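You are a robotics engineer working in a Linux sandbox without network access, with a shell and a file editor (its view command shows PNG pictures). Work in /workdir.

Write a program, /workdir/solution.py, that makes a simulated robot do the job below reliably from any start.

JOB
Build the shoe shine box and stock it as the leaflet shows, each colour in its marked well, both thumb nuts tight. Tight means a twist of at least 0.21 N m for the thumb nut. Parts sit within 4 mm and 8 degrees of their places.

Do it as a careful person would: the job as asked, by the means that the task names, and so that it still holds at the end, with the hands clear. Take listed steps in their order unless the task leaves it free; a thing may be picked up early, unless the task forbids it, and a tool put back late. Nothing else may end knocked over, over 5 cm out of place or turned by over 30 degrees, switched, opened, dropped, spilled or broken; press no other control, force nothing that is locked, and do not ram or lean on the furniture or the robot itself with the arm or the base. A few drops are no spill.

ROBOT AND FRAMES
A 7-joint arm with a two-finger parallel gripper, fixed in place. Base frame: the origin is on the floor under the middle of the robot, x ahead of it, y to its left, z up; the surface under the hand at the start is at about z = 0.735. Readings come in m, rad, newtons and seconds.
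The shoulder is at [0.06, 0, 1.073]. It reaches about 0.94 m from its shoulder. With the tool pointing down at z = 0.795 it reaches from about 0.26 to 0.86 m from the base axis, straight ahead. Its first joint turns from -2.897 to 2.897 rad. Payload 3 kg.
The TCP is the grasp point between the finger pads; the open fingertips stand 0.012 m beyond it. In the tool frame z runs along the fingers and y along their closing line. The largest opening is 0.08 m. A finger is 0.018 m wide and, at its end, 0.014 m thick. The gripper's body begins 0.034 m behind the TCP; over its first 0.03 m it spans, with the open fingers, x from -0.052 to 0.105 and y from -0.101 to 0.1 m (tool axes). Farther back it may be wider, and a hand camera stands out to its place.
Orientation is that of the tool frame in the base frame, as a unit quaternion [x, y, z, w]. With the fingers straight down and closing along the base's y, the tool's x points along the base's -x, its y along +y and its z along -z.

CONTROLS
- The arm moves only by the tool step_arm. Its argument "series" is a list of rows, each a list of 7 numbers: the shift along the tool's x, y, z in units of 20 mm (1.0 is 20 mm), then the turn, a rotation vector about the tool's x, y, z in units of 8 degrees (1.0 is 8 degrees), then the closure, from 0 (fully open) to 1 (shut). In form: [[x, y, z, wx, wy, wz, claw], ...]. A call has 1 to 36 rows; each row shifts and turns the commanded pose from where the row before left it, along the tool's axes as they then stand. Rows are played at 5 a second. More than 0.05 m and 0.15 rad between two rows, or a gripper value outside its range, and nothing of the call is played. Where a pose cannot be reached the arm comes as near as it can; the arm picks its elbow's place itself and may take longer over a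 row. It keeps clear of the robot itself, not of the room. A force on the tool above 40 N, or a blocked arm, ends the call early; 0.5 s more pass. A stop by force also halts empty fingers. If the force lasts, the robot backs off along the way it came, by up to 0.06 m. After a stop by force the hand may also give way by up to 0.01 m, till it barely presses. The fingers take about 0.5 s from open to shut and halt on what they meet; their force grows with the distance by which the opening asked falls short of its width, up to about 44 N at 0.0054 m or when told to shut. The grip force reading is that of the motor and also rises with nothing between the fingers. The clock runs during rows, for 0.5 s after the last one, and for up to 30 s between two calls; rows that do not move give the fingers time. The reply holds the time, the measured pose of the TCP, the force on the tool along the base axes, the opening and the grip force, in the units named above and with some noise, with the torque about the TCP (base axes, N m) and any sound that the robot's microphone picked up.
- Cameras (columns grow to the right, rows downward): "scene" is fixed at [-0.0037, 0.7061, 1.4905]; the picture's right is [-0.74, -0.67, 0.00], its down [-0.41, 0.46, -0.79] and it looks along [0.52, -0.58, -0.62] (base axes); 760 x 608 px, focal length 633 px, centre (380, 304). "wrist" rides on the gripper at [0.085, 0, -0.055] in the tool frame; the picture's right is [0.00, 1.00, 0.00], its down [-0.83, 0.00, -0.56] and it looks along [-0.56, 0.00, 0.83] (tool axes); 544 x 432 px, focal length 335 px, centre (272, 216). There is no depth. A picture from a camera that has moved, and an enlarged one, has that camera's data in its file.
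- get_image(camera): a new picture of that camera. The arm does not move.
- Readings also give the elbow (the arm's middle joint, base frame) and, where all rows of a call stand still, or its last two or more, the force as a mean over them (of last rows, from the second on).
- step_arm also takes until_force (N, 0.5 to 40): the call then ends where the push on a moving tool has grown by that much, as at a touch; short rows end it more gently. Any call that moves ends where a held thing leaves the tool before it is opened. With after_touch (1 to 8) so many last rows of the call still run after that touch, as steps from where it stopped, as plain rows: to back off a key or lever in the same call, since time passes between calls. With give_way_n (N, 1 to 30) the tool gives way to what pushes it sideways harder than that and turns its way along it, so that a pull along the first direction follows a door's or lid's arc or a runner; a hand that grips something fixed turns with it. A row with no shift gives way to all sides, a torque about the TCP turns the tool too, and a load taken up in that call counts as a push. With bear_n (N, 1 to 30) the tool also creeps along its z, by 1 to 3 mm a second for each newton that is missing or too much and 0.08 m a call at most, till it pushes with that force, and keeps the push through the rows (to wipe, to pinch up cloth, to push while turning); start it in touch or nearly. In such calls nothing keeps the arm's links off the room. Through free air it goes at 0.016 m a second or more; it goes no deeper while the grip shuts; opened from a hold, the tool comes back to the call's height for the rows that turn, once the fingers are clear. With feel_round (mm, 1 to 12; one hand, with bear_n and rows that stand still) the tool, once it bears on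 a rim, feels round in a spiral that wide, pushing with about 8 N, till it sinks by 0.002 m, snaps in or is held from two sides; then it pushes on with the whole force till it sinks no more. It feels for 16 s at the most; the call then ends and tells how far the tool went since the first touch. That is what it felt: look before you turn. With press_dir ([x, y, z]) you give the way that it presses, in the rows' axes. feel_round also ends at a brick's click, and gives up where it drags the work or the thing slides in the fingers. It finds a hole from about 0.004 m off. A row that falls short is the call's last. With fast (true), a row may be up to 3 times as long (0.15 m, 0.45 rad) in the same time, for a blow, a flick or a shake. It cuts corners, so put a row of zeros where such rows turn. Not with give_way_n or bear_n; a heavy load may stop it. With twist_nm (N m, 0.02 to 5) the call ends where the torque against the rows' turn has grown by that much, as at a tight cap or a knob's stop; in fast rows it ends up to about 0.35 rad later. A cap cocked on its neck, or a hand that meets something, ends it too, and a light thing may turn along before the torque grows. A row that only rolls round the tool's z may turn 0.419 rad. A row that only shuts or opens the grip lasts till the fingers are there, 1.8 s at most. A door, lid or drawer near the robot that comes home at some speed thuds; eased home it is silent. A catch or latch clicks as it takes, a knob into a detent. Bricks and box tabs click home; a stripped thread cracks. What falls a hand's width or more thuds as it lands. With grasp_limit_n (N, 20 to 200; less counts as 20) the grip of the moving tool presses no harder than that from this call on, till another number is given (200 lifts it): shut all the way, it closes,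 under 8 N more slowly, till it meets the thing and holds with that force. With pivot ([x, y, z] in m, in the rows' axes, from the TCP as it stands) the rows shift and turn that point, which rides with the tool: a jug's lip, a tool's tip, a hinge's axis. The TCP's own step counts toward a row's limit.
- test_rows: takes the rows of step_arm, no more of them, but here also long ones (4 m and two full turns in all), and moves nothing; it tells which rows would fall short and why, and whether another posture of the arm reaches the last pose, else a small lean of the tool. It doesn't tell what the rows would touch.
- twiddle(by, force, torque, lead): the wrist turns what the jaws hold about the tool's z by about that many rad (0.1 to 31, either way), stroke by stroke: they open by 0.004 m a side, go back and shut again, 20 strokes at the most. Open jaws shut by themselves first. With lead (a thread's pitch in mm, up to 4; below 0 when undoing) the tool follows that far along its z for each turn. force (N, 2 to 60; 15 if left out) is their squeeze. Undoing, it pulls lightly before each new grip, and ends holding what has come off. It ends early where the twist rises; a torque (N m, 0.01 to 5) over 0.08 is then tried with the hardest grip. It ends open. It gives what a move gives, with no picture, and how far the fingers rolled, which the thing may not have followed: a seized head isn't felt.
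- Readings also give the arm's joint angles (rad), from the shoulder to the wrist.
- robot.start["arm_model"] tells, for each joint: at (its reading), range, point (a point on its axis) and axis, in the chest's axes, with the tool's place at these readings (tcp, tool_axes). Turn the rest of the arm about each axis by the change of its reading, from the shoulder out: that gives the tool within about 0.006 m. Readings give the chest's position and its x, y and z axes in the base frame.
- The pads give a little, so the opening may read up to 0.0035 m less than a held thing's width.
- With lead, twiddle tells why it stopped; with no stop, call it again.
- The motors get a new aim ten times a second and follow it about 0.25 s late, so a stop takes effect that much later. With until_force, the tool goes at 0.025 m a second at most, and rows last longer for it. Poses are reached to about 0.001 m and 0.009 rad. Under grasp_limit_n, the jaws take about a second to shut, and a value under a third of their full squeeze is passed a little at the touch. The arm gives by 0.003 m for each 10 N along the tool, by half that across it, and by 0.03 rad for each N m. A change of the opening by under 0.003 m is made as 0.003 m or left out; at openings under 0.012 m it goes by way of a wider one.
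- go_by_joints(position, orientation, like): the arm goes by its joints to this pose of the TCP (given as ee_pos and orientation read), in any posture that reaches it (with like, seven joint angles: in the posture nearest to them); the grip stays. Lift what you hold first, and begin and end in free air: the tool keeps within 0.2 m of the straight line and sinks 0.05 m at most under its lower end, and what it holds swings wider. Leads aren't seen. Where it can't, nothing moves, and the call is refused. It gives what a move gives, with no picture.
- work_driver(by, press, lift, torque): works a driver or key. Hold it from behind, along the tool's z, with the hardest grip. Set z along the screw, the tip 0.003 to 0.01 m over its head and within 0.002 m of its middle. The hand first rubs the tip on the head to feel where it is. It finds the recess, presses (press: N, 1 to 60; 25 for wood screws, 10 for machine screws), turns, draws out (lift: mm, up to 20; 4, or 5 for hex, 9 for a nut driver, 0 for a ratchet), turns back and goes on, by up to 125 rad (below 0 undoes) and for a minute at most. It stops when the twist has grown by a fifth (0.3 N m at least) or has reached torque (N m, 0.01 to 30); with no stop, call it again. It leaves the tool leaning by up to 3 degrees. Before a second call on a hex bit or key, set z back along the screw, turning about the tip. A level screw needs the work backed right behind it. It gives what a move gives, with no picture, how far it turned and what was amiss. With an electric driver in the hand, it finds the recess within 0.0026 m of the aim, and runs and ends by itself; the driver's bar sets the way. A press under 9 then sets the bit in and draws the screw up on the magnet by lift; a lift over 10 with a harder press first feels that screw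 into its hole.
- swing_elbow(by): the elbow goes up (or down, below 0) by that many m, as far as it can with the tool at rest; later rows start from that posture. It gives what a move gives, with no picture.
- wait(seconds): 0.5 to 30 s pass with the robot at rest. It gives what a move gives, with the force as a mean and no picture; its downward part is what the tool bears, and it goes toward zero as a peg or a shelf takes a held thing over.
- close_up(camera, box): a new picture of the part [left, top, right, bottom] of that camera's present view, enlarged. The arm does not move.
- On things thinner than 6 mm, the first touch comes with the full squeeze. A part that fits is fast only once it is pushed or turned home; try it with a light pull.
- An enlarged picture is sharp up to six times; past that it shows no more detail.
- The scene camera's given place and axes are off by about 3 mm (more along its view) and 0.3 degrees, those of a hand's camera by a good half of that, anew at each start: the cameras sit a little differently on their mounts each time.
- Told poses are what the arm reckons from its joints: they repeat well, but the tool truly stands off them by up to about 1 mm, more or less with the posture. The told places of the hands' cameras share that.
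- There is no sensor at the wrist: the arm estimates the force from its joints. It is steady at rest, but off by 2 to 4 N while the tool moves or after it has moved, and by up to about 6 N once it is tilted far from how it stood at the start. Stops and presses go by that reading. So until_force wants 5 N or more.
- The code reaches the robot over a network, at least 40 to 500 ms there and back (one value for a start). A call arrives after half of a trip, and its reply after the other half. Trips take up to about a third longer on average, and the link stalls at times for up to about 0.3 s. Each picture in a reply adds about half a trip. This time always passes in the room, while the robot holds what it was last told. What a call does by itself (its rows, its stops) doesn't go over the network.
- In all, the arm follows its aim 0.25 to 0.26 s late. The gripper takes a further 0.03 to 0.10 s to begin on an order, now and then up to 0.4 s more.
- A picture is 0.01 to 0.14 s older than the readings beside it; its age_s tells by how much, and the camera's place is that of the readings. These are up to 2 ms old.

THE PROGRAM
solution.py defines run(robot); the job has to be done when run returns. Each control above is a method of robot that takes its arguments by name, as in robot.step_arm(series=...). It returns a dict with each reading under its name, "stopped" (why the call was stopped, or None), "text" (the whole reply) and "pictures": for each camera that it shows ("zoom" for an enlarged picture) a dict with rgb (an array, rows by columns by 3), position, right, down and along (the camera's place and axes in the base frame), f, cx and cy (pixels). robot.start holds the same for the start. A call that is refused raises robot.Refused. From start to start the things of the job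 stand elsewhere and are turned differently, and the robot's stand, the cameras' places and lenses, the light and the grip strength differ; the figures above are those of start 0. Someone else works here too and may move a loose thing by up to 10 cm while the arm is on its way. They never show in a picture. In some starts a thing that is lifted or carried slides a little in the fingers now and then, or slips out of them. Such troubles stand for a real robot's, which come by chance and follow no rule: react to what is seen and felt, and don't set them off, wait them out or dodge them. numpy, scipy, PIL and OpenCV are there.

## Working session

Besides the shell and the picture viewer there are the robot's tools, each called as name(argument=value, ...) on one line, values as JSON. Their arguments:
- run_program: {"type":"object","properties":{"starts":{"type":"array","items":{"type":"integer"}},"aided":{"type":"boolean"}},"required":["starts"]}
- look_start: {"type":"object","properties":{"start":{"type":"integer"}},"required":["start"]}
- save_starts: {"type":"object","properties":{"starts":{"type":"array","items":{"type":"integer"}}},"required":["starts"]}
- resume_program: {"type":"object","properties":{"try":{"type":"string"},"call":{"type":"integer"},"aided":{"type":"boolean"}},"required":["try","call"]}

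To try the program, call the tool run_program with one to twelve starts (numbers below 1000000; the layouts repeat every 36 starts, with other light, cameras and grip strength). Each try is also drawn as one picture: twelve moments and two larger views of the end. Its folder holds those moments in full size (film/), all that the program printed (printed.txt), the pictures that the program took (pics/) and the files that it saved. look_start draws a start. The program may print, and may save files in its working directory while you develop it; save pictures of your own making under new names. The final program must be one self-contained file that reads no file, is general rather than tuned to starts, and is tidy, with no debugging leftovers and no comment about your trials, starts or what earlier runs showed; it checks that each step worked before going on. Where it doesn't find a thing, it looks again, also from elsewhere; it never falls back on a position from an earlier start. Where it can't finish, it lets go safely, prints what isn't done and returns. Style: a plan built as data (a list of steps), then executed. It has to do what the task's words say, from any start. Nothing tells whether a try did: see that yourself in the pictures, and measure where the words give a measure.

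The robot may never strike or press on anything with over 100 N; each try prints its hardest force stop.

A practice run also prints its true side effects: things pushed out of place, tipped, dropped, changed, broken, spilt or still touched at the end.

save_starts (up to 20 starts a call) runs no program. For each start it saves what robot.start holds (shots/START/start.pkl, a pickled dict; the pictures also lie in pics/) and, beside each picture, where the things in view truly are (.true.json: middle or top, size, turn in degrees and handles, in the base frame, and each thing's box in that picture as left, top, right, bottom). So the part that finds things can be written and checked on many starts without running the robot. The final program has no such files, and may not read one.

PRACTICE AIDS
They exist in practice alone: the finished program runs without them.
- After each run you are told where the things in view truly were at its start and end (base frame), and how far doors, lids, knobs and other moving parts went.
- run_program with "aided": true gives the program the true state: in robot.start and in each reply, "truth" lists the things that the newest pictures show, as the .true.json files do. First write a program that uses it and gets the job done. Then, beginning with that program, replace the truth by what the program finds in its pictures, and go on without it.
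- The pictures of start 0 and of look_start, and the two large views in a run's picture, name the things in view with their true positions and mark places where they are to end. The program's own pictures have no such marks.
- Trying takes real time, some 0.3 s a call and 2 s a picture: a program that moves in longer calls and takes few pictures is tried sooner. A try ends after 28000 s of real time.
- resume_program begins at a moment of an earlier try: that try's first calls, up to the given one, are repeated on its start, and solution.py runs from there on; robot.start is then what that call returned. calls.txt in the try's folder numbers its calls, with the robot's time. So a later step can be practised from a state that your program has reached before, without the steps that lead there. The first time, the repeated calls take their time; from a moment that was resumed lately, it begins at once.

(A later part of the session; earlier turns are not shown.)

run_program(starts=[7,10,11,12,15,21,25,26,29,30,33], aided=true)

```text
start 7: the program ran to its end; ended at 61 s after 73 calls; force stops 0; side effects: none; picture: runs/011_start7/film.png
truly, at the start (base frame, m): shine box base middle [0.492, 0.359, 0.818], turned -32.0 degrees; green end panel middle [0.13, 0.627, 0.805], turned 41.0 degrees; red side panel middle [0.294, 0.56, 0.769], turned 41.0 degrees; green end panel middle [0.249, 0.731, 0.805], turned 41.0 degrees; red side panel middle [0.324, 0.526, 0.769], turned 41.0 degrees; yellow divider middle [0.268, 0.59, 0.769], turned 41.0 degrees; foot rest middle [0.228, 0.635, 0.762], turned 41.0 degrees; black polish tin middle [0.781, 0.007, 0.752], turned 172.0 degrees; black dauber middle [0.677, 0.196, 0.787], turned 143.0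 degrees; brown polish tin middle [0.684, -0.045, 0.753], turned 66.0 degrees; brown dauber middle [0.902, 0.171, 0.787], turned 26.0 degrees; cream polish tin middle [0.619, 0.034, 0.753], turned -176.0 degrees; cream dauber middle [0.572, 0.091, 0.787], turned -120.0 degrees; blue bottle middle [0.718, 0.274, 0.789], turned -179.0 degrees; white bottle middle [0.811, 0.206, 0.789], turned -9.0 degrees; thumb nut middle [0.858, 0.119, 0.751], turned -29.0 degrees
truly, at the end (base frame, m): shine box base middle [0.492, 0.359, 0.818], turned -32.0 degrees; green end panel middle [0.13, 0.627, 0.805], turned 41.0 degrees; red side panel middle [0.294, 0.56, 0.769], turned 41.0 degrees; green end panel middle [0.249, 0.731, 0.805], turned 41.0 degrees; red side panel middle [0.324, 0.526, 0.769], turned 41.0 degrees; yellow divider middle [0.268, 0.59, 0.769], turned 41.0 degrees; foot rest middle [0.228, 0.635, 0.762], turned 41.0 degrees; black polish tin middle [0.781, 0.007, 0.752], turned 172.0 degrees; black dauber middle [0.677, 0.196, 0.787], turned 143.0 degrees; brown polish tin middle [0.684, -0.045, 0.753], turned 66.0 degrees; brown dauber middle [0.902, 0.171, 0.787], turned 26.0 degrees; cream polish tin middle [0.619, 0.034, 0.753], turned -176.0 degrees; cream dauber middle [0.572, 0.091, 0.787], turned -120.0 degrees; blue bottle middle [0.718, 0.274, 0.789], turned -179.0 degrees; white bottle middle [0.811, 0.206, 0.789], turned -9.0 degrees; thumb nut middle [0.858, 0.119, 0.751], turned -29.0 degrees

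start 10: the program ran to its end; ended at 61 s after 73 calls; force stops 0; side effects: none; picture: runs/011_start10/film.png
truly, at the start (base frame, m): shine box base middle [0.45, 0.392, 0.818], turned -42.0 degrees; green end panel middle [0.059, 0.616, 0.805], turned 44.0 degrees; red side panel middle [0.226, 0.559, 0.769], turned 44.0 degrees; green end panel middle [0.171, 0.727, 0.805], turned 44.0 degrees; red side panel middle [0.257, 0.526, 0.769], turned 44.0 degrees; yellow divider middle [0.198, 0.587, 0.769], turned 44.0 degrees; foot rest middle [0.156, 0.63, 0.762], turned 44.0 degrees; black polish tin middle [0.594, -0.034, 0.753], turned 104.0 degrees; black dauber middle [0.564, 0.209, 0.787], turned -99.0 degrees; brown polish tin middle [0.458, 0.09, 0.751], turned 132.0 degrees; brown dauber middle [0.747, 0.152, 0.787], turned 160.0 degrees; cream polish tin middle [0.804, 0.182, 0.753], turned -173.0 degrees; cream dauber middle [0.643, 0.287, 0.787], turned 130.0 degrees; blue bottle middle [0.767, 0.09, 0.789], turned 141.0 degrees; white bottle middle [0.671, 0.053, 0.789], turned 146.0 degrees; thumb nut middle [0.699, 0.335, 0.744], turned 168.0 degrees
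truly, at the end (base frame, m): shine box base middle [0.45, 0.392, 0.818], turned -42.0 degrees; green end panel middle [0.059, 0.616, 0.805], turned 44.0 degrees; red side panel middle [0.226, 0.559, 0.769], turned 44.0 degrees; green end panel middle [0.171, 0.727, 0.805], turned 44.0 degrees; red side panel middle [0.257, 0.526, 0.769], turned 44.0 degrees; yellow divider middle [0.198, 0.587, 0.769], turned 44.0 degrees; foot rest middle [0.156, 0.63, 0.762], turned 44.0 degrees; black polish tin middle [0.594, -0.034, 0.753], turned 104.0 degrees; black dauber middle [0.564, 0.209, 0.787], turned -99.0 degrees; brown polish tin middle [0.458, 0.09, 0.751], turned 132.0 degrees; brown dauber middle [0.747, 0.152, 0.787], turned 160.0 degrees; cream polish tin middle [0.804, 0.182, 0.753], turned -173.0 degrees; cream dauber middle [0.643, 0.287, 0.787], turned 130.0 degrees; blue bottle middle [0.767, 0.09, 0.789], turned 141.0 degrees; white bottle middle [0.671, 0.053, 0.789], turned 146.0 degrees; thumb nut middle [0.699, 0.335, 0.744], turned 168.0 degrees

start 11: the program ran to its end; ended at 82 s after 73 calls; force stops 0; side effects: none; picture: runs/011_start11/film.png
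truly, at the start (base frame, m): shine box base middle [0.579, 0.075, 0.818], turned -84.0 degrees; green end panel middle [0.454, 0.494, 0.805], turned 0.0 degrees; red side panel middle [0.533, 0.336, 0.769], turned 0.0 degrees; green end panel middle [0.612, 0.494, 0.805], turned 0.0 degrees; red side panel middle [0.533, 0.291, 0.769], turned 0.0 degrees; yellow divider middle [0.533, 0.376, 0.769], turned 0.0 degrees; foot rest middle [0.533, 0.436, 0.762], turned 0.0 degrees; black polish tin middle [0.436, -0.4, 0.751], turned 25.0 degrees; black dauber middle [0.458, -0.264, 0.787], turned 67.0 degrees; brown polish tin middle [0.412, -0.201, 0.753], turned -25.0 degrees; brown dauber middle [0.588, -0.432, 0.748], turned -170.0 degrees; cream polish tin middle [0.488, -0.178, 0.753], turned 177.0 degrees; cream dauber middle [0.682, -0.381, 0.787], turned -109.0 degrees; blue bottle middle [0.587, -0.142, 0.789], turned -97.0 degrees; white bottle middle [0.543, -0.406, 0.781], turned 35.0 degrees; thumb nut middle [0.556, -0.229, 0.751], turned 141.0 degrees
truly, at the end (base frame, m): shine box base middle [0.579, 0.075, 0.818], turned -84.0 degrees; green end panel middle [0.454, 0.494, 0.805], turned 0.0 degrees; red side panel middle [0.533, 0.336, 0.769], turned 0.0 degrees; green end panel middle [0.612, 0.494, 0.805], turned 0.0 degrees; red side panel middle [0.533, 0.291, 0.769], turned 0.0 degrees; yellow divider middle [0.533, 0.376, 0.769], turned 0.0 degrees; foot rest middle [0.533, 0.436, 0.762], turned 0.0 degrees; brown dauber middle [0.588, -0.432, 0.748], turned -170.0 degrees; cream polish tin middle [0.488, -0.178, 0.753], turned 177.0 degrees; cream dauber middle [0.682, -0.381, 0.787], turned -109.0 degrees; blue bottle middle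 [0.587, -0.142, 0.789], turned -97.0 degrees; white bottle middle [0.543, -0.406, 0.781], turned 35.0 degrees; thumb nut middle [0.556, -0.229, 0.751], turned 141.0 degrees; thumb nut middle [0.719, -0.263, 0.751], turned -36.0 degrees; shine box leaflet middle [0.866, 0.045, 0.868], turned -86.0 degrees; polish board middle [0.56, -0.265, 0.747], turned -90.0 degrees

start 12: the program ran to its end; ended at 99 s after 73 calls; force stops 0; side effects: none; picture: runs/011_start12/film.png
truly, at the start (base frame, m): shine box base middle [0.405, 0.427, 0.818], turned -46.0 degrees; green end panel middle [0.044, 0.682, 0.805], turned 43.0 degrees; red side panel middle [0.21, 0.621, 0.769], turned 43.0 degrees; green end panel middle [0.159, 0.791, 0.805], turned 43.0 degrees; red side panel middle [0.241, 0.589, 0.769], turned 43.0 degrees; yellow divider middle [0.183, 0.65, 0.769], turned 43.0 degrees; foot rest middle [0.142, 0.694, 0.762], turned 43.0 degrees; black polish tin middle [0.649, 0.051, 0.753], turned 104.0 degrees; black dauber middle [0.52, 0.029, 0.779], turned 175.0 degrees; brown polish tin middle [0.461, 0.157, 0.753], turned -2.0 degrees; brown dauber middle [0.64, 0.126, 0.787], turned 10.0 degrees; cream polish tin middle [0.804, 0.205, 0.753], turned 61.0 degrees; cream dauber middle [0.757, 0.147, 0.787], turned -113.0 degrees; blue bottle middle [0.539, 0.331, 0.764], turned 55.0 degrees; white bottle middle [0.634, 0.343, 0.789], turned 76.0 degrees; thumb nut middle [0.686, 0.26, 0.751], turned -36.0 degrees
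truly, at the end (base frame, m): shine box base middle [0.405, 0.427, 0.818], turned -46.0 degrees; green end panel middle [0.044, 0.682, 0.805], turned 43.0 degrees; red side panel middle [0.21, 0.621, 0.769], turned 43.0 degrees; green end panel middle [0.159, 0.791, 0.805], turned 43.0 degrees; red side panel middle [0.241, 0.589, 0.769], turned 43.0 degrees; yellow divider middle [0.183, 0.65, 0.769], turned 43.0 degrees; foot rest middle [0.142, 0.694, 0.762], turned 43.0 degrees; black polish tin middle [0.649, 0.051, 0.753], turned 104.0 degrees; black dauber middle [0.52, 0.029, 0.779], turned 175.0 degrees; brown polish tin middle [0.461, 0.157, 0.753], turned -2.0 degrees; brown dauber middle [0.64, 0.126, 0.787], turned 10.0 degrees; cream polish tin middle [0.804, 0.205, 0.753], turned 61.0 degrees; cream dauber middle [0.757, 0.147, 0.787], turned -113.0 degrees; blue bottle middle [0.539, 0.331, 0.764], turned 55.0 degrees; white bottle middle [0.634, 0.343, 0.789], turned 76.0 degrees; thumb nut middle [0.686, 0.26, 0.751], turned -36.0 degrees

start 15: the program crashed; ended at 0 s after 1 calls; force stops 0; side effects: none; picture: runs/011_start15/film.png
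truly, at the start (base frame, m): shine box base middle [0.403, 0.346, 0.818], turned -45.0 degrees; green end panel middle [0.038, 0.572, 0.805], turned 48.0 degrees; red side panel middle [0.208, 0.524, 0.769], turned 48.0 degrees; green end panel middle [0.145, 0.689, 0.805], turned 48.0 degrees; red side panel middle [0.3, 0.489, 0.761], turned 45.0 degrees; yellow divider middle [0.179, 0.551, 0.769], turned 48.0 degrees; foot rest middle [0.135, 0.591, 0.762], turned 48.0 degrees; black polish tin middle [0.601, -0.086, 0.753], turned -132.0 degrees; black dauber middle [0.657, 0.099, 0.787], turned -145.0 degrees; brown polish tin middle [0.531, 0.166, 0.753], turned -6.0 degrees; brown dauber middle [0.596, 0.133, 0.787], turned -44.0 degrees; cream polish tin middle [0.594, 0.001, 0.753], turned 56.0 degrees; cream dauber middle [0.784, 0.173, 0.787], turned -127.0 degrees; blue bottle middle [0.707, 0.158, 0.789], turned -142.0 degrees; white bottle middle [0.603, 0.298, 0.75], turned 40.0 degrees; thumb nut middle [0.477, 0.112, 0.751], turned 179.0 degrees
truly, at the end (base frame, m): shine box base middle [0.403, 0.346, 0.818], turned -45.0 degrees; green end panel middle [0.038, 0.572, 0.805], turned 48.0 degrees; red side panel middle [0.208, 0.524, 0.769], turned 48.0 degrees; green end panel middle [0.145, 0.689, 0.805], turned 48.0 degrees; red side panel middle [0.3, 0.489, 0.761], turned 45.0 degrees; yellow divider middle [0.179, 0.551, 0.769], turned 48.0 degrees; foot rest middle [0.135, 0.591, 0.762], turned 48.0 degrees; black polish tin middle [0.601, -0.086, 0.753], turned -132.0 degrees; black dauber middle [0.657, 0.099, 0.787], turned -145.0 degrees; brown polish tin middle [0.531, 0.166, 0.753], turned -6.0 degrees; brown dauber middle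 [0.596, 0.133, 0.787], turned -44.0 degrees; cream polish tin middle [0.594, 0.001, 0.753], turned 56.0 degrees; cream dauber middle [0.784, 0.173, 0.787], turned -127.0 degrees; blue bottle middle [0.707, 0.158, 0.789], turned -142.0 degrees; white bottle middle [0.603, 0.298, 0.75], turned 40.0 degrees; thumb nut middle [0.477, 0.112, 0.751], turned 179.0 degrees
Traceback (most recent call last):
  File "solution.py", line 276, in run
    arm.move(shifted(arm.tool,(1.15-arm.tool[2,3])*Z))
    ~~~~~~~~^^^^^^^^^^^^^^^^^^^^^^^^^^^^^^^^^^^^^^^^^^
  File "solution.py", line 238, in move
    return self.follow(between(self.aim, goal, np.append(shares, np.ones(rest))), **options)
           ~~~~~~~~~~~^^^^^^^^^^^^^^^^^^^^^^^^^^^^^^^^^^^^^^^^^^^^^^^^^^^^^^^^^^^^^^^^^^^^^^
  File "solution.py", line 221, in follow
    stopped = self.call("step_arm", series=rows, **options)
  File "solution.py", line 210, in call
    raise Trouble(f"{control} was refused: {refusal}") from None
<run_path>.Trouble: step_arm was refused: -0.0012499999999999734 is not a number from 0 to 1

start 21: the program crashed; ended at 0 s after 1 calls; force stops 0; side effects: none; picture: runs/011_start21/film.png
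truly, at the start (base frame, m): shine box base middle [0.498, 0.321, 0.818], turned -42.0 degrees; green end panel middle [0.145, 0.561, 0.805], turned 43.0 degrees; red side panel middle [0.311, 0.501, 0.769], turned 43.0 degrees; green end panel middle [0.26, 0.67, 0.805], turned 43.0 degrees; red side panel middle [0.342, 0.468, 0.769], turned 43.0 degrees; yellow divider middle [0.283, 0.53, 0.769], turned 43.0 degrees; foot rest middle [0.242, 0.574, 0.762], turned 43.0 degrees; black polish tin middle [0.805, 0.105, 0.753], turned 1.0 degrees; black dauber middle [0.784, 0.012, 0.787], turned -39.0 degrees; brown polish tin middle [0.883, 0.059, 0.753], turned -172.0 degrees; brown dauber middle [0.536, 0.024, 0.787], turned -69.0 degrees; cream polish tin middle [0.812, -0.045, 0.753], turned 165.0 degrees; cream dauber middle [0.899, 0.173, 0.746], turned 141.0 degrees; blue bottle middle [0.6, 0.165, 0.76], turned 49.0 degrees; white bottle middle [0.67, 0.06, 0.789], turned -43.0 degrees; thumb nut middle [0.745, 0.232, 0.751], turned -61.0 degrees
truly, at the end (base frame, m): shine box base middle [0.498, 0.321, 0.818], turned -42.0 degrees; green end panel middle [0.145, 0.561, 0.805], turned 43.0 degrees; red side panel middle [0.311, 0.501, 0.769], turned 43.0 degrees; green end panel middle [0.26, 0.67, 0.805], turned 43.0 degrees; red side panel middle [0.342, 0.468, 0.769], turned 43.0 degrees; yellow divider middle [0.283, 0.53, 0.769], turned 43.0 degrees; foot rest middle [0.242, 0.574, 0.762], turned 43.0 degrees; black polish tin middle [0.805, 0.105, 0.753], turned 1.0 degrees; black dauber middle [0.784, 0.012, 0.787], turned -39.0 degrees; brown polish tin middle [0.883, 0.059, 0.753], turned -172.0 degrees; brown dauber middle [0.536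, 0.024, 0.787], turned -69.0 degrees; cream polish tin middle [0.812, -0.045, 0.753], turned 165.0 degrees; cream dauber middle [0.899, 0.173, 0.746], turned 141.0 degrees; blue bottle middle [0.6, 0.165, 0.76], turned 49.0 degrees; white bottle middle [0.67, 0.06, 0.789], turned -43.0 degrees; thumb nut middle [0.745, 0.232, 0.751], turned -61.0 degrees
Traceback (most recent call last):
  File "solution.py", line 276, in run
    arm.move(shifted(arm.tool,(1.15-arm.tool[2,3])*Z))
    ~~~~~~~~^^^^^^^^^^^^^^^^^^^^^^^^^^^^^^^^^^^^^^^^^^
  File "solution.py", line 238, in move
    return self.follow(between(self.aim, goal, np.append(shares, np.ones(rest))), **options)
           ~~~~~~~~~~~^^^^^^^^^^^^^^^^^^^^^^^^^^^^^^^^^^^^^^^^^^^^^^^^^^^^^^^^^^^^^^^^^^^^^^
  File "solution.py", line 221, in follow
    stopped = self.call("step_arm", series=rows, **options)
  File "solution.py", line 210, in call
    raise Trouble(f"{control} was refused: {refusal}") from None
<run_path>.Trouble: step_arm was refused: -0.0012499999999999734 is not a number from 0 to 1

start 25: the program ran to its end; ended at 82 s after 73 calls; force stops 0; side effects: none; picture: runs/011_start25/film.png
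truly, at the start (base frame, m): shine box base middle [0.384, 0.421, 0.818], turned -41.0 degrees; green end panel middle [0.01, 0.639, 0.805], turned 47.0 degrees; red side panel middle [0.179, 0.589, 0.769], turned 47.0 degrees; green end panel middle [0.118, 0.754, 0.805], turned 47.0 degrees; red side panel middle [0.212, 0.558, 0.769], turned 47.0 degrees; yellow divider middle [0.15, 0.616, 0.769], turned 47.0 degrees; foot rest middle [0.106, 0.657, 0.762], turned 47.0 degrees; black polish tin middle [0.49, 0.108, 0.753], turned -9.0 degrees; black dauber middle [0.615, 0.026, 0.787], turned 96.0 degrees; brown polish tin middle [0.799, 0.165, 0.751], turned -33.0 degrees; brown dauber middle [0.693, 0.064, 0.787], turned 148.0 degrees; cream polish tin middle [0.582, 0.189, 0.753], turned -141.0 degrees; cream dauber middle [0.703, 0.276, 0.787], turned 26.0 degrees; blue bottle middle [0.674, 0.423, 0.75], turned 142.0 degrees; white bottle middle [0.544, 0.329, 0.759], turned 64.0 degrees; thumb nut middle [0.767, 0.266, 0.751], turned 58.0 degrees
truly, at the end (base frame, m): shine box base middle [0.384, 0.421, 0.818], turned -41.0 degrees; green end panel middle [0.01, 0.639, 0.805], turned 47.0 degrees; red side panel middle [0.179, 0.589, 0.769], turned 47.0 degrees; green end panel middle [0.118, 0.754, 0.805], turned 47.0 degrees; red side panel middle [0.212, 0.558, 0.769], turned 47.0 degrees; yellow divider middle [0.15, 0.616, 0.769], turned 47.0 degrees; foot rest middle [0.106, 0.657, 0.762], turned 47.0 degrees; brown polish tin middle [0.799, 0.165, 0.751], turned -33.0 degrees; brown dauber middle [0.693, 0.064, 0.787], turned 148.0 degrees; cream polish tin middle [0.582, 0.189, 0.753], turned -141.0 degrees; cream dauber middle [0.703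, 0.276, 0.787], turned 26.0 degrees; blue bottle middle [0.674, 0.423, 0.75], turned 142.0 degrees; white bottle middle [0.544, 0.329, 0.759], turned 64.0 degrees; thumb nut middle [0.767, 0.266, 0.751], turned 58.0 degrees; thumb nut middle [0.643, 0.156, 0.751], turned -91.0 degrees; polish board middle [0.638, 0.176, 0.747], turned -39.0 degrees

start 26: the program crashed; ended at 0 s after 1 calls; force stops 0; side effects: none; picture: runs/011_start26/film.png
truly, at the start (base frame, m): shine box base middle [0.44, 0.401, 0.818], turned -39.0 degrees; green end panel middle [0.053, 0.607, 0.805], turned 48.0 degrees; red side panel middle [0.223, 0.56, 0.769], turned 48.0 degrees; green end panel middle [0.159, 0.725, 0.805], turned 48.0 degrees; red side panel middle [0.257, 0.53, 0.769], turned 48.0 degrees; yellow divider middle [0.194, 0.587, 0.769], turned 48.0 degrees; foot rest middle [0.149, 0.627, 0.762], turned 48.0 degrees; black polish tin middle [0.472, 0.124, 0.753], turned -119.0 degrees; black dauber middle [0.531, 0.207, 0.779], turned -60.0 degrees; brown polish tin middle [0.607, 0.141, 0.753], turned 52.0 degrees; brown dauber middle [0.55, 0.267, 0.758], turned 46.0 degrees; cream polish tin middle [0.735, 0.064, 0.753], turned 139.0 degrees; cream dauber middle [0.754, 0.284, 0.779], turned 4.0 degrees; blue bottle middle [0.831, 0.142, 0.789], turned 118.0 degrees; white bottle middle [0.793, 0.219, 0.789], turned 126.0 degrees; thumb nut middle [0.67, 0.309, 0.751], turned 6.0 degrees
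truly, at the end (base frame, m): shine box base middle [0.44, 0.401, 0.818], turned -39.0 degrees; green end panel middle [0.053, 0.607, 0.805], turned 48.0 degrees; red side panel middle [0.223, 0.56, 0.769], turned 48.0 degrees; green end panel middle [0.159, 0.725, 0.805], turned 48.0 degrees; red side panel middle [0.257, 0.53, 0.769], turned 48.0 degrees; yellow divider middle [0.194, 0.587, 0.769], turned 48.0 degrees; foot rest middle [0.149, 0.627, 0.762], turned 48.0 degrees; black polish tin middle [0.472, 0.124, 0.753], turned -119.0 degrees; black dauber middle [0.531, 0.207, 0.779], turned -60.0 degrees; brown polish tin middle [0.607, 0.141, 0.753], turned 52.0 degrees; brown dauber middle [0.55, 0.267, 0.758], turned 46.0 degrees; cream polish tin middle [0.735, 0.064, 0.753], turned 139.0 degrees; cream dauber middle [0.754, 0.284, 0.779], turned 4.0 degrees; blue bottle middle [0.831, 0.142, 0.789], turned 118.0 degrees; white bottle middle [0.793, 0.219, 0.789], turned 126.0 degrees; thumb nut middle [0.67, 0.309, 0.751], turned 6.0 degrees
Traceback (most recent call last):
  File "solution.py", line 276, in run
    arm.move(shifted(arm.tool,(1.15-arm.tool[2,3])*Z))
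    ~~~~~~~~^^^^^^^^^^^^^^^^^^^^^^^^^^^^^^^^^^^^^^^^^^
  File "solution.py", line 238, in move
    return self.follow(between(self.aim, goal, np.append(shares, np.ones(rest))), **options)
           ~~~~~~~~~~~^^^^^^^^^^^^^^^^^^^^^^^^^^^^^^^^^^^^^^^^^^^^^^^^^^^^^^^^^^^^^^^^^^^^^^
  File "solution.py", line 221, in follow
    stopped = self.call("step_arm", series=rows, **options)
  File "solution.py", line 210, in call
    raise Trouble(f"{control} was refused: {refusal}") from None
<run_path>.Trouble: step_arm was refused: -0.0024999999999999467 is not a number from 0 to 1

start 29: the program ran to its end; ended at 65 s after 69 calls; force stops 0; side effects: none; picture: runs/011_start29/film.png
truly, at the start (base frame, m): shine box base middle [0.295, 0.481, 0.818], turned -43.0 degrees; green end panel middle [-0.064, 0.705, 0.805], turned 48.0 degrees; red side panel middle [0.106, 0.657, 0.769], turned 48.0 degrees; green end panel middle [0.042, 0.822, 0.805], turned 48.0 degrees; red side panel middle [0.14, 0.627, 0.769], turned 48.0 degrees; yellow divider middle [0.077, 0.684, 0.769], turned 48.0 degrees; foot rest middle [0.032, 0.724, 0.762], turned 48.0 degrees; black polish tin middle [0.478, 0.368, 0.753], turned 71.0 degrees; black dauber middle [0.504, 0.135, 0.787], turned 109.0 degrees; brown polish tin middle [0.519, 0.249, 0.753], turned -53.0 degrees; brown dauber middle [0.661, 0.211, 0.787], turned 117.0 degrees; cream polish tin middle [0.632, 0.345, 0.753], turned 141.0 degrees; cream dauber middle [0.764, 0.269, 0.779], turned 162.0 degrees; blue bottle middle [0.49, 0.078, 0.789], turned 48.0 degrees; white bottle middle [0.591, 0.477, 0.772], turned 162.0 degrees; thumb nut middle [0.602, 0.141, 0.751], turned -33.0 degrees
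truly, at the end (base frame, m): shine box base middle [0.295, 0.481, 0.818], turned -43.0 degrees; green end panel middle [-0.064, 0.705, 0.805], turned 48.0 degrees; red side panel middle [0.106, 0.657, 0.769], turned 48.0 degrees; green end panel middle [0.042, 0.822, 0.805], turned 48.0 degrees; red side panel middle [0.14, 0.627, 0.769], turned 48.0 degrees; yellow divider middle [0.077, 0.684, 0.769], turned 48.0 degrees; foot rest middle [0.032, 0.724, 0.762], turned 48.0 degrees; black polish tin middle [0.478, 0.368, 0.753], turned 71.0 degrees; black dauber middle [0.504, 0.135, 0.787], turned 109.0 degrees; brown polish tin middle [0.519, 0.249, 0.753], turned -53.0 degrees; brown dauber middle [0.661, 0.211, 0.787], turned 117.0 degrees; cream polish tin middle [0.632, 0.345, 0.753], turned 141.0 degrees; cream dauber middle [0.764, 0.269, 0.779], turned 162.0 degrees; blue bottle middle [0.49, 0.078, 0.789], turned 48.0 degrees; white bottle middle [0.591, 0.477, 0.772], turned 162.0 degrees; thumb nut middle [0.602, 0.141, 0.751], turned -33.0 degrees

start 30: the program crashed; ended at 0 s after 1 calls; force stops 0; side effects: none; picture: runs/011_start30/film.png
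truly, at the start (base frame, m): shine box base middle [0.512, 0.391, 0.818], turned -47.0 degrees; green end panel middle [0.135, 0.632, 0.805], turned 40.0 degrees; red side panel middle [0.298, 0.563, 0.769], turned 40.0 degrees; green end panel middle [0.255, 0.734, 0.805], turned 40.0 degrees; red side panel middle [0.327, 0.529, 0.769], turned 40.0 degrees; yellow divider middle [0.272, 0.593, 0.769], turned 40.0 degrees; foot rest middle [0.233, 0.639, 0.762], turned 40.0 degrees; black polish tin middle [0.829, 0.059, 0.752], turned -73.0 degrees; black dauber middle [0.641, 0.036, 0.787], turned -27.0 degrees; brown polish tin middle [0.552, 0.062, 0.75], turned -89.0 degrees; brown dauber middle [0.894, 0.116, 0.779], turned -160.0 degrees; cream polish tin middle [0.769, 0.018, 0.753], turned -58.0 degrees; cream dauber middle [0.667, 0.1, 0.787], turned -22.0 degrees; blue bottle middle [0.849, 0.214, 0.789], turned 48.0 degrees; white bottle middle [0.692, 0.268, 0.789], turned -150.0 degrees; thumb nut middle [0.581, 0.185, 0.746], turned -69.0 degrees
truly, at the end (base frame, m): shine box base middle [0.512, 0.391, 0.818], turned -47.0 degrees; green end panel middle [0.135, 0.632, 0.805], turned 40.0 degrees; red side panel middle [0.298, 0.563, 0.769], turned 40.0 degrees; green end panel middle [0.255, 0.734, 0.805], turned 40.0 degrees; red side panel middle [0.327, 0.529, 0.769], turned 40.0 degrees; yellow divider middle [0.272, 0.593, 0.769], turned 40.0 degrees; foot rest middle [0.233, 0.639, 0.762], turned 40.0 degrees; black polish tin middle [0.829, 0.059, 0.752], turned -73.0 degrees; black dauber middle [0.641, 0.036, 0.787], turned -27.0 degrees; brown polish tin middle [0.552, 0.062, 0.75], turned -89.0 degrees; brown dauber middle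 [0.894, 0.116, 0.779], turned -160.0 degrees; cream polish tin middle [0.769, 0.018, 0.753], turned -58.0 degrees; cream dauber middle [0.667, 0.1, 0.787], turned -22.0 degrees; blue bottle middle [0.849, 0.214, 0.789], turned 48.0 degrees; white bottle middle [0.692, 0.268, 0.789], turned -150.0 degrees; thumb nut middle [0.581, 0.185, 0.746], turned -69.0 degrees
Traceback (most recent call last):
  File "solution.py", line 276, in run
    arm.move(shifted(arm.tool,(1.15-arm.tool[2,3])*Z))
    ~~~~~~~~^^^^^^^^^^^^^^^^^^^^^^^^^^^^^^^^^^^^^^^^^^
  File "solution.py", line 238, in move
    return self.follow(between(self.aim, goal, np.append(shares, np.ones(rest))), **options)
           ~~~~~~~~~~~^^^^^^^^^^^^^^^^^^^^^^^^^^^^^^^^^^^^^^^^^^^^^^^^^^^^^^^^^^^^^^^^^^^^^^
  File "solution.py", line 221, in follow
    stopped = self.call("step_arm", series=rows, **options)
  File "solution.py", line 210, in call
    raise Trouble(f"{control} was refused: {refusal}") from None
<run_path>.Trouble: step_arm was refused: -0.0012499999999999734 is not a number from 0 to 1

start 33: the program ran to its end; ended at 63 s after 73 calls; force stops 0; side effects: none; picture: runs/011_start33/film.png
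truly, at the start (base frame, m): shine box base middle [0.495, 0.371, 0.818], turned -46.0 degrees; green end panel middle [0.136, 0.605, 0.805], turned 45.0 degrees; red side panel middle [0.304, 0.549, 0.769], turned 45.0 degrees; green end panel middle [0.248, 0.717, 0.805], turned 45.0 degrees; red side panel middle [0.335, 0.517, 0.769], turned 45.0 degrees; yellow divider middle [0.275, 0.577, 0.769], turned 45.0 degrees; foot rest middle [0.233, 0.62, 0.762], turned 45.0 degrees; black polish tin middle [0.798, 0.06, 0.753], turned 20.0 degrees; black dauber middle [0.778, 0.374, 0.746], turned 166.0 degrees; brown polish tin middle [0.516, 0.108, 0.751], turned -32.0 degrees; brown dauber middle [0.905, 0.188, 0.787], turned -104.0 degrees; cream polish tin middle [0.599, 0.034, 0.752], turned 69.0 degrees; cream dauber middle [0.703, 0.141, 0.787], turned 86.0 degrees; blue bottle middle [0.589, 0.228, 0.763], turned -144.0 degrees; white bottle middle [0.729, 0.289, 0.789], turned 25.0 degrees; thumb nut middle [0.676, 0.085, 0.751], turned 178.0 degrees
truly, at the end (base frame, m): shine box base middle [0.495, 0.371, 0.818], turned -46.0 degrees; green end panel middle [0.136, 0.605, 0.805], turned 45.0 degrees; red side panel middle [0.304, 0.549, 0.769], turned 45.0 degrees; green end panel middle [0.248, 0.717, 0.805], turned 45.0 degrees; red side panel middle [0.335, 0.517, 0.769], turned 45.0 degrees; yellow divider middle [0.275, 0.577, 0.769], turned 45.0 degrees; foot rest middle [0.233, 0.62, 0.762], turned 45.0 degrees; black polish tin middle [0.798, 0.06, 0.753], turned 20.0 degrees; black dauber middle [0.778, 0.374, 0.746], turned 166.0 degrees; brown dauber middle [0.905, 0.188, 0.787], turned -104.0 degrees; cream polish tin middle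 [0.599, 0.034, 0.752], turned 69.0 degrees; cream dauber middle [0.703, 0.141, 0.787], turned 86.0 degrees; blue bottle middle [0.589, 0.228, 0.763], turned -144.0 degrees; white bottle middle [0.729, 0.289, 0.789], turned 25.0 degrees; thumb nut middle [0.676, 0.085, 0.751], turned 178.0 degrees; thumb nut middle [0.82, 0.283, 0.748], turned -169.0 degrees
```

```bash
cd /workdir; ls -d runs/011*
```

```text
runs/011_start10
runs/011_start11
runs/011_start12
runs/011_start15
runs/011_start21
runs/011_start25
runs/011_start26
runs/011_start29
runs/011_start30
runs/011_start33
runs/011_start7
```

```bash
cd /workdir; ls; ls src dev runs; cat src/a_head.py; cat src/c_arm.py
```

```text
dev
pics
runs
shots
solution.py
src
start0
dev:
Pbase.pkl
e1.py
e2.py
e3.py
e4.py
hand.py
kit.py
mbase.py
mbase2.py
meas.py
mparts.py
mrack.py
viz.py

runs:
003_start0
004_start0
005_start13
006_start0
007_start0
008_start0
009_start0
010_start1
010_start13
011_start10
011_start11
011_start12
011_start15
011_start21
011_start25
011_start26
011_start29
011_start30
011_start33
011_start7

src:
a_head.py
c_arm.py
"""Builds and stocks the shoe shine box in the order of its leaflet.

Every thing is a known shape whose pose is fitted to the hand camera's pictures. Grasps are chosen by sampling
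and checked for reach and clearance; a part is aligned by eye just above its place and then set down by touch.
Lengths are in metres, angles in radians, poses are 4 x 4 matrices in the base frame.
"""
from collections import namedtuple
from dataclasses import dataclass, field

import cv2
import numpy as np
from scipy.optimize import linear_sum_assignment
from scipy.spatial.transform import Rotation

MM = 0.001
DEG = np.pi / 180
TABLE = 0.735
X, Y, Z = np.eye(3)


class Trouble(Exception):
    """A step did not go as meant; it may be tried again."""


# ---------------------------------------------------------------------------------------------- geometry

def unit(v):
    return v / np.maximum(np.linalg.norm(v, axis=-1, keepdims=True), 1e-12)


def turn(vector):
    """Rotation matrices of rotation vectors."""
    vector = np.asarray(vector, float)
    return Rotation.from_rotvec(vector.reshape(-1, 3)).as_matrix().reshape(vector.shape[:-1] + (3, 3))


def turn_vector(R):
    return Rotation.from_matrix(R.reshape(-1, 3, 3)).as_rotvec().reshape(R.shape[:-2] + (3,))


def pose(p=(0, 0, 0), R=np.eye(3)):
    p, R = np.asarray(p, float), np.asarray(R, float)
    T = np.zeros(np.broadcast_shapes(p.shape[:-1], R.shape[:-2]) + (4, 4))
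    T[..., :3, :3], T[..., :3, 3], T[..., 3, 3] = R, p, 1
    return T


def spin(angle, axis=Z):
    return pose(R=turn(np.multiply.outer(angle, axis)))


def flat(x, y, yaw, z=TABLE):
    return pose(np.stack(np.broadcast_arrays(x, y, z), -1)) @ spin(yaw)


def inverse(T):
    R = np.swapaxes(T[..., :3, :3], -1, -2)
    return pose(-(R @ T[..., :3, 3:])[..., 0], R)


def carry(T, points):
    """Points (n, 3) of a frame, expressed in the frame's parent."""
    return points @ np.swapaxes(T[..., :3, :3], -1, -2) + T[..., None, :3, 3]


def place(T, point):
    return T[..., :3, :3] @ np.asarray(point, float) + T[..., :3, 3]


def shifted(T, by):
    return pose(by) @ T


def nudged(T, step):
    """The pose moved by a shift and a rotation vector, both in its own axes."""
    return T @ pose(step[..., :3], turn(step[..., 3:]))


def between(A, B, share):
    share = np.asarray(share, float)[..., None]
    return pose(A[:3, 3] + share * (B[:3, 3] - A[:3, 3]), A[:3, :3] @ turn(share * turn_vector(A[:3, :3].T @ B[:3, :3])))


def gap_between(A, B):
    """Distance and angle from one pose to another."""
    return np.linalg.norm(A[:3, 3] - B[:3, 3]), np.linalg.norm(turn_vector(A[:3, :3].T @ B[:3, :3]))


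def heading(v):
    return np.arctan2(v[..., 1], v[..., 0])


def level(angle):
    return np.stack([np.cos(angle), np.sin(angle), np.zeros_like(angle)], -1)


def angle_between(a, b):
    return np.arccos(np.clip((unit(a) * unit(b)).sum(-1), -1, 1))


def tip_onto(a, b):
    """The smallest rotation that takes direction a to direction b."""
    return turn(unit(np.cross(a, b) + 1e-9 * Y) * angle_between(a, b)[..., None])


def grid(*axes):
    return [a.ravel() for a in np.meshgrid(*axes, indexing="ij")]


def around(count):
    return np.arange(count) * 2 * np.pi / count


def tool_axes(yaw, lean=0.0):
    """Fingers down, the camera looking towards yaw, the fingertips swung that way by lean."""
    return turn(np.multiply.outer(yaw, Z)) @ turn(np.multiply.outer(np.pi - lean, Y))


# ---------------------------------------------------------------------------------------------- the arm

class Chain:
    """Kinematics of the arm, for many postures at once."""

    REST = np.array([0, 0, 0, 2.2, 0, 1.0, 0])

    def __init__(self, model, chest):
        self.at, self.axes = np.array(model["at"]), unit(np.array(model["axis"]))
        self.points = np.array(model["point"]) + chest
        self.low, self.high = np.array(model["range"]).T
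        self.tool = pose(np.array(model["tcp"]) + chest, Rotation.from_matrix(np.transpose(model["tool_axes"])).as_matrix())
        self.shoulder = self.points[0]
        self.cross = np.cross(np.eye(3), self.axes[:, None])

    def forward(self, q):
        """Tool poses, and each joint's point and axis."""
        R, p = np.tile(np.eye(3), (len(q), 1, 1)), np.zeros((len(q), 3))
        points, axes = [], []
        for K, point, axis, angle in zip(self.cross, self.points, self.axes, (q - self.at).T[..., None, None]):
            points.append(R @ point + p)
            axes.append(R @ axis)
            R = R @ (np.eye(3) + np.sin(angle) * K + (1 - np.cos(angle)) * (K @ K))
            p = points[-1] - R @ point
        return pose(p, R) @ self.tool, np.stack(points, 1), np.stack(axes, 1)

    def solve(self, goals, q, rounds=25, relax=0.0):
        """Postures near q that reach the goals, and which of them do. Relax keeps the joints off their stops."""
        q = np.array(np.broadcast_to(q, (len(goals), 7)))
        for left in range(rounds, -1, -1):
            T, points, axes = self.forward(q)
            spins = 0.3 * turn_vector(goals[:, :3, :3] @ np.swapaxes(T[:, :3, :3], 1, 2))
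            error = np.concatenate([goals[:, :3, 3] - T[:, :3, 3], spins], 1)
            if left == 0:
                return q, np.linalg.norm(error, axis=1) < 0.5 * MM
            J = np.concatenate([np.cross(axes, T[:, None, :3, 3] - points), 0.3 * axes], 2)
            pull = np.maximum(self.low + 0.5 - q, 0) - np.maximum(q - self.high + 0.5, 0)
            pull[:, 2] -= 0.3 * q[:, 2]
            pull *= relax * (left > 5)
            rest = error - np.einsum("nij,ni->nj", J, pull)
            step = pull + (J @ np.linalg.solve(np.swapaxes(J, 1, 2) @ J + 2e-4 * np.eye(6), rest[..., None]))[..., 0]
            q = np.clip(q + step / np.maximum(1, np.abs(step).max(1, keepdims=True) / 0.4), self.low, self.high)

    def postures(self, goals):
        """An elbow-up posture for each goal, and how far its joints keep from their stops (below 0: no reach)."""
        best, room = np.zeros((len(goals), 7)), np.full(len(goals), -1.0)
        for roll in (0.0, 1.5, -1.5):
            todo = np.flatnonzero(room < 0.25)
            if len(todo) == 0:
                break
            q = np.tile(self.REST, (len(todo), 1))
            q[:, 0], q[:, 4] = heading(place(goals[todo], -0.2 * Z) - self.shoulder), roll
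            off = np.swapaxes(self.forward(q)[0][:, :3, :3], 1, 2) @ goals[todo, :3, :3]
            twist = np.arctan2(off[:, 1, 0] - off[:, 0, 1], off[:, 0, 0] + off[:, 1, 1])
            middle = (self.low[6] + self.high[6]) / 2
            q[:, 6] = (twist - middle + np.pi) % (2 * np.pi) - np.pi + middle
            q, reached = self.solve(goals[todo], q, 30, relax=0.4)
            found = np.where(reached, self.room(q), -1)
            better = found > room[todo]
            best[todo[better]], room[todo[better]] = q[better], found[better]
        return best, room

    def room(self, q):
        """The least angle left to a stop; a nearly straight elbow and a far swung one count as stops."""
        stops = np.minimum(q - self.low, self.high - q).min(-1)
        return np.minimum.reduce([stops, q[..., 3] - 0.55, 1.9 - np.abs(q[..., 2]), 1.9 - np.abs(q[..., 4]) + 0.6])


class Arm:
    """Moves the tool to poses. Rows are steps from the commanded pose, so that pose is kept beside the measured one."""

    def __init__(self, robot):
        self.robot = robot
        self.chain = Chain(robot.start["arm_model"], np.round(robot.start["chest position"], 3))
        self.claw = 1 - robot.start["finger_gap"] / OPEN
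        self.note(robot.start)
        self.aim = self.tool

    def note(self, reply):
        self.reply = reply
        self.q, self.gap = np.array(reply["joint angles"]), reply["finger_gap"]
        self.force = np.array(reply.get("mean force", reply["ft_force"]))
        told = Rotation.from_quat(reply["orientation"]).as_matrix()
        finer = self.chain.forward(self.q[None])[0][0, :3, :3]
        self.tool = pose(reply["ee_pos"], finer if np.abs(finer - told).max() < 0.004 else told)
        return reply["stopped"]

    def call(self, control, **arguments):
        try:
            return self.note(getattr(self.robot, control)(**arguments))
        except self.robot.Refused as refusal:
            raise Trouble(f"{control} was refused: {refusal}") from None

    def follow(self, poses, **options):
        """Plays one row for each pose; returns why it stopped early, if it did."""
        for first in range(0, len(poses), 36):
            rows = []
            for T in poses[first:first + 36]:
                step = inverse(self.aim) @ T
                rows.append([*(step[:3, 3] / 0.02).tolist(), *(turn_vector(step[:3, :3]) / (8 * DEG)).tolist(), self.claw])
                self.aim = T
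            try:
                stopped = self.call("step_arm", series=rows, **options)
            finally:
                distance, angle = gap_between(self.aim, self.tool)
                if distance > 2.5 * MM or angle > 0.02:
                    self.aim = self.tool
            if stopped:
                self.aim = self.tool
                return stopped
        return None

    def move(self, goal, stride=0.03, rest=0, **options):
        """A straight move, eased in and out where it is long."""
        distance, angle = gap_between(self.aim, goal)
        count = int(np.ceil(max(distance / stride, angle / 0.12, 1)))
        shares = np.arange(1, count + 1) / count
        if stride > 0.01 and distance > 0.015:
            shares = np.concatenate([[0.35 / count], shares[:-1], [1 - 0.3 / count, 1]])
        return self.follow(between(self.aim, goal, np.append(shares, np.ones(rest))), **options)

    def jump(self, q):
        """Goes to a posture by the joints."""
        goal = self.chain.forward(q[None])[0][0]
        stopped = self.call("go_by_joints", position=goal[:3, 3].tolist(), like=q.tolist(),
                            orientation=Rotation.from_matrix(goal[:3, :3]).as_quat().tolist())
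        self.aim = self.tool if stopped or gap_between(goal, self.tool)[0] > 2.5 * MM else goal
        return stopped

    def grip(self, gap, rows=1, **options):
        self.claw = float(np.clip(1 - gap / OPEN, 0, 1))
        return self.follow([self.aim] * rows, **options)

    def pause(self, seconds=0.5):
        self.call("wait", seconds=seconds)
```

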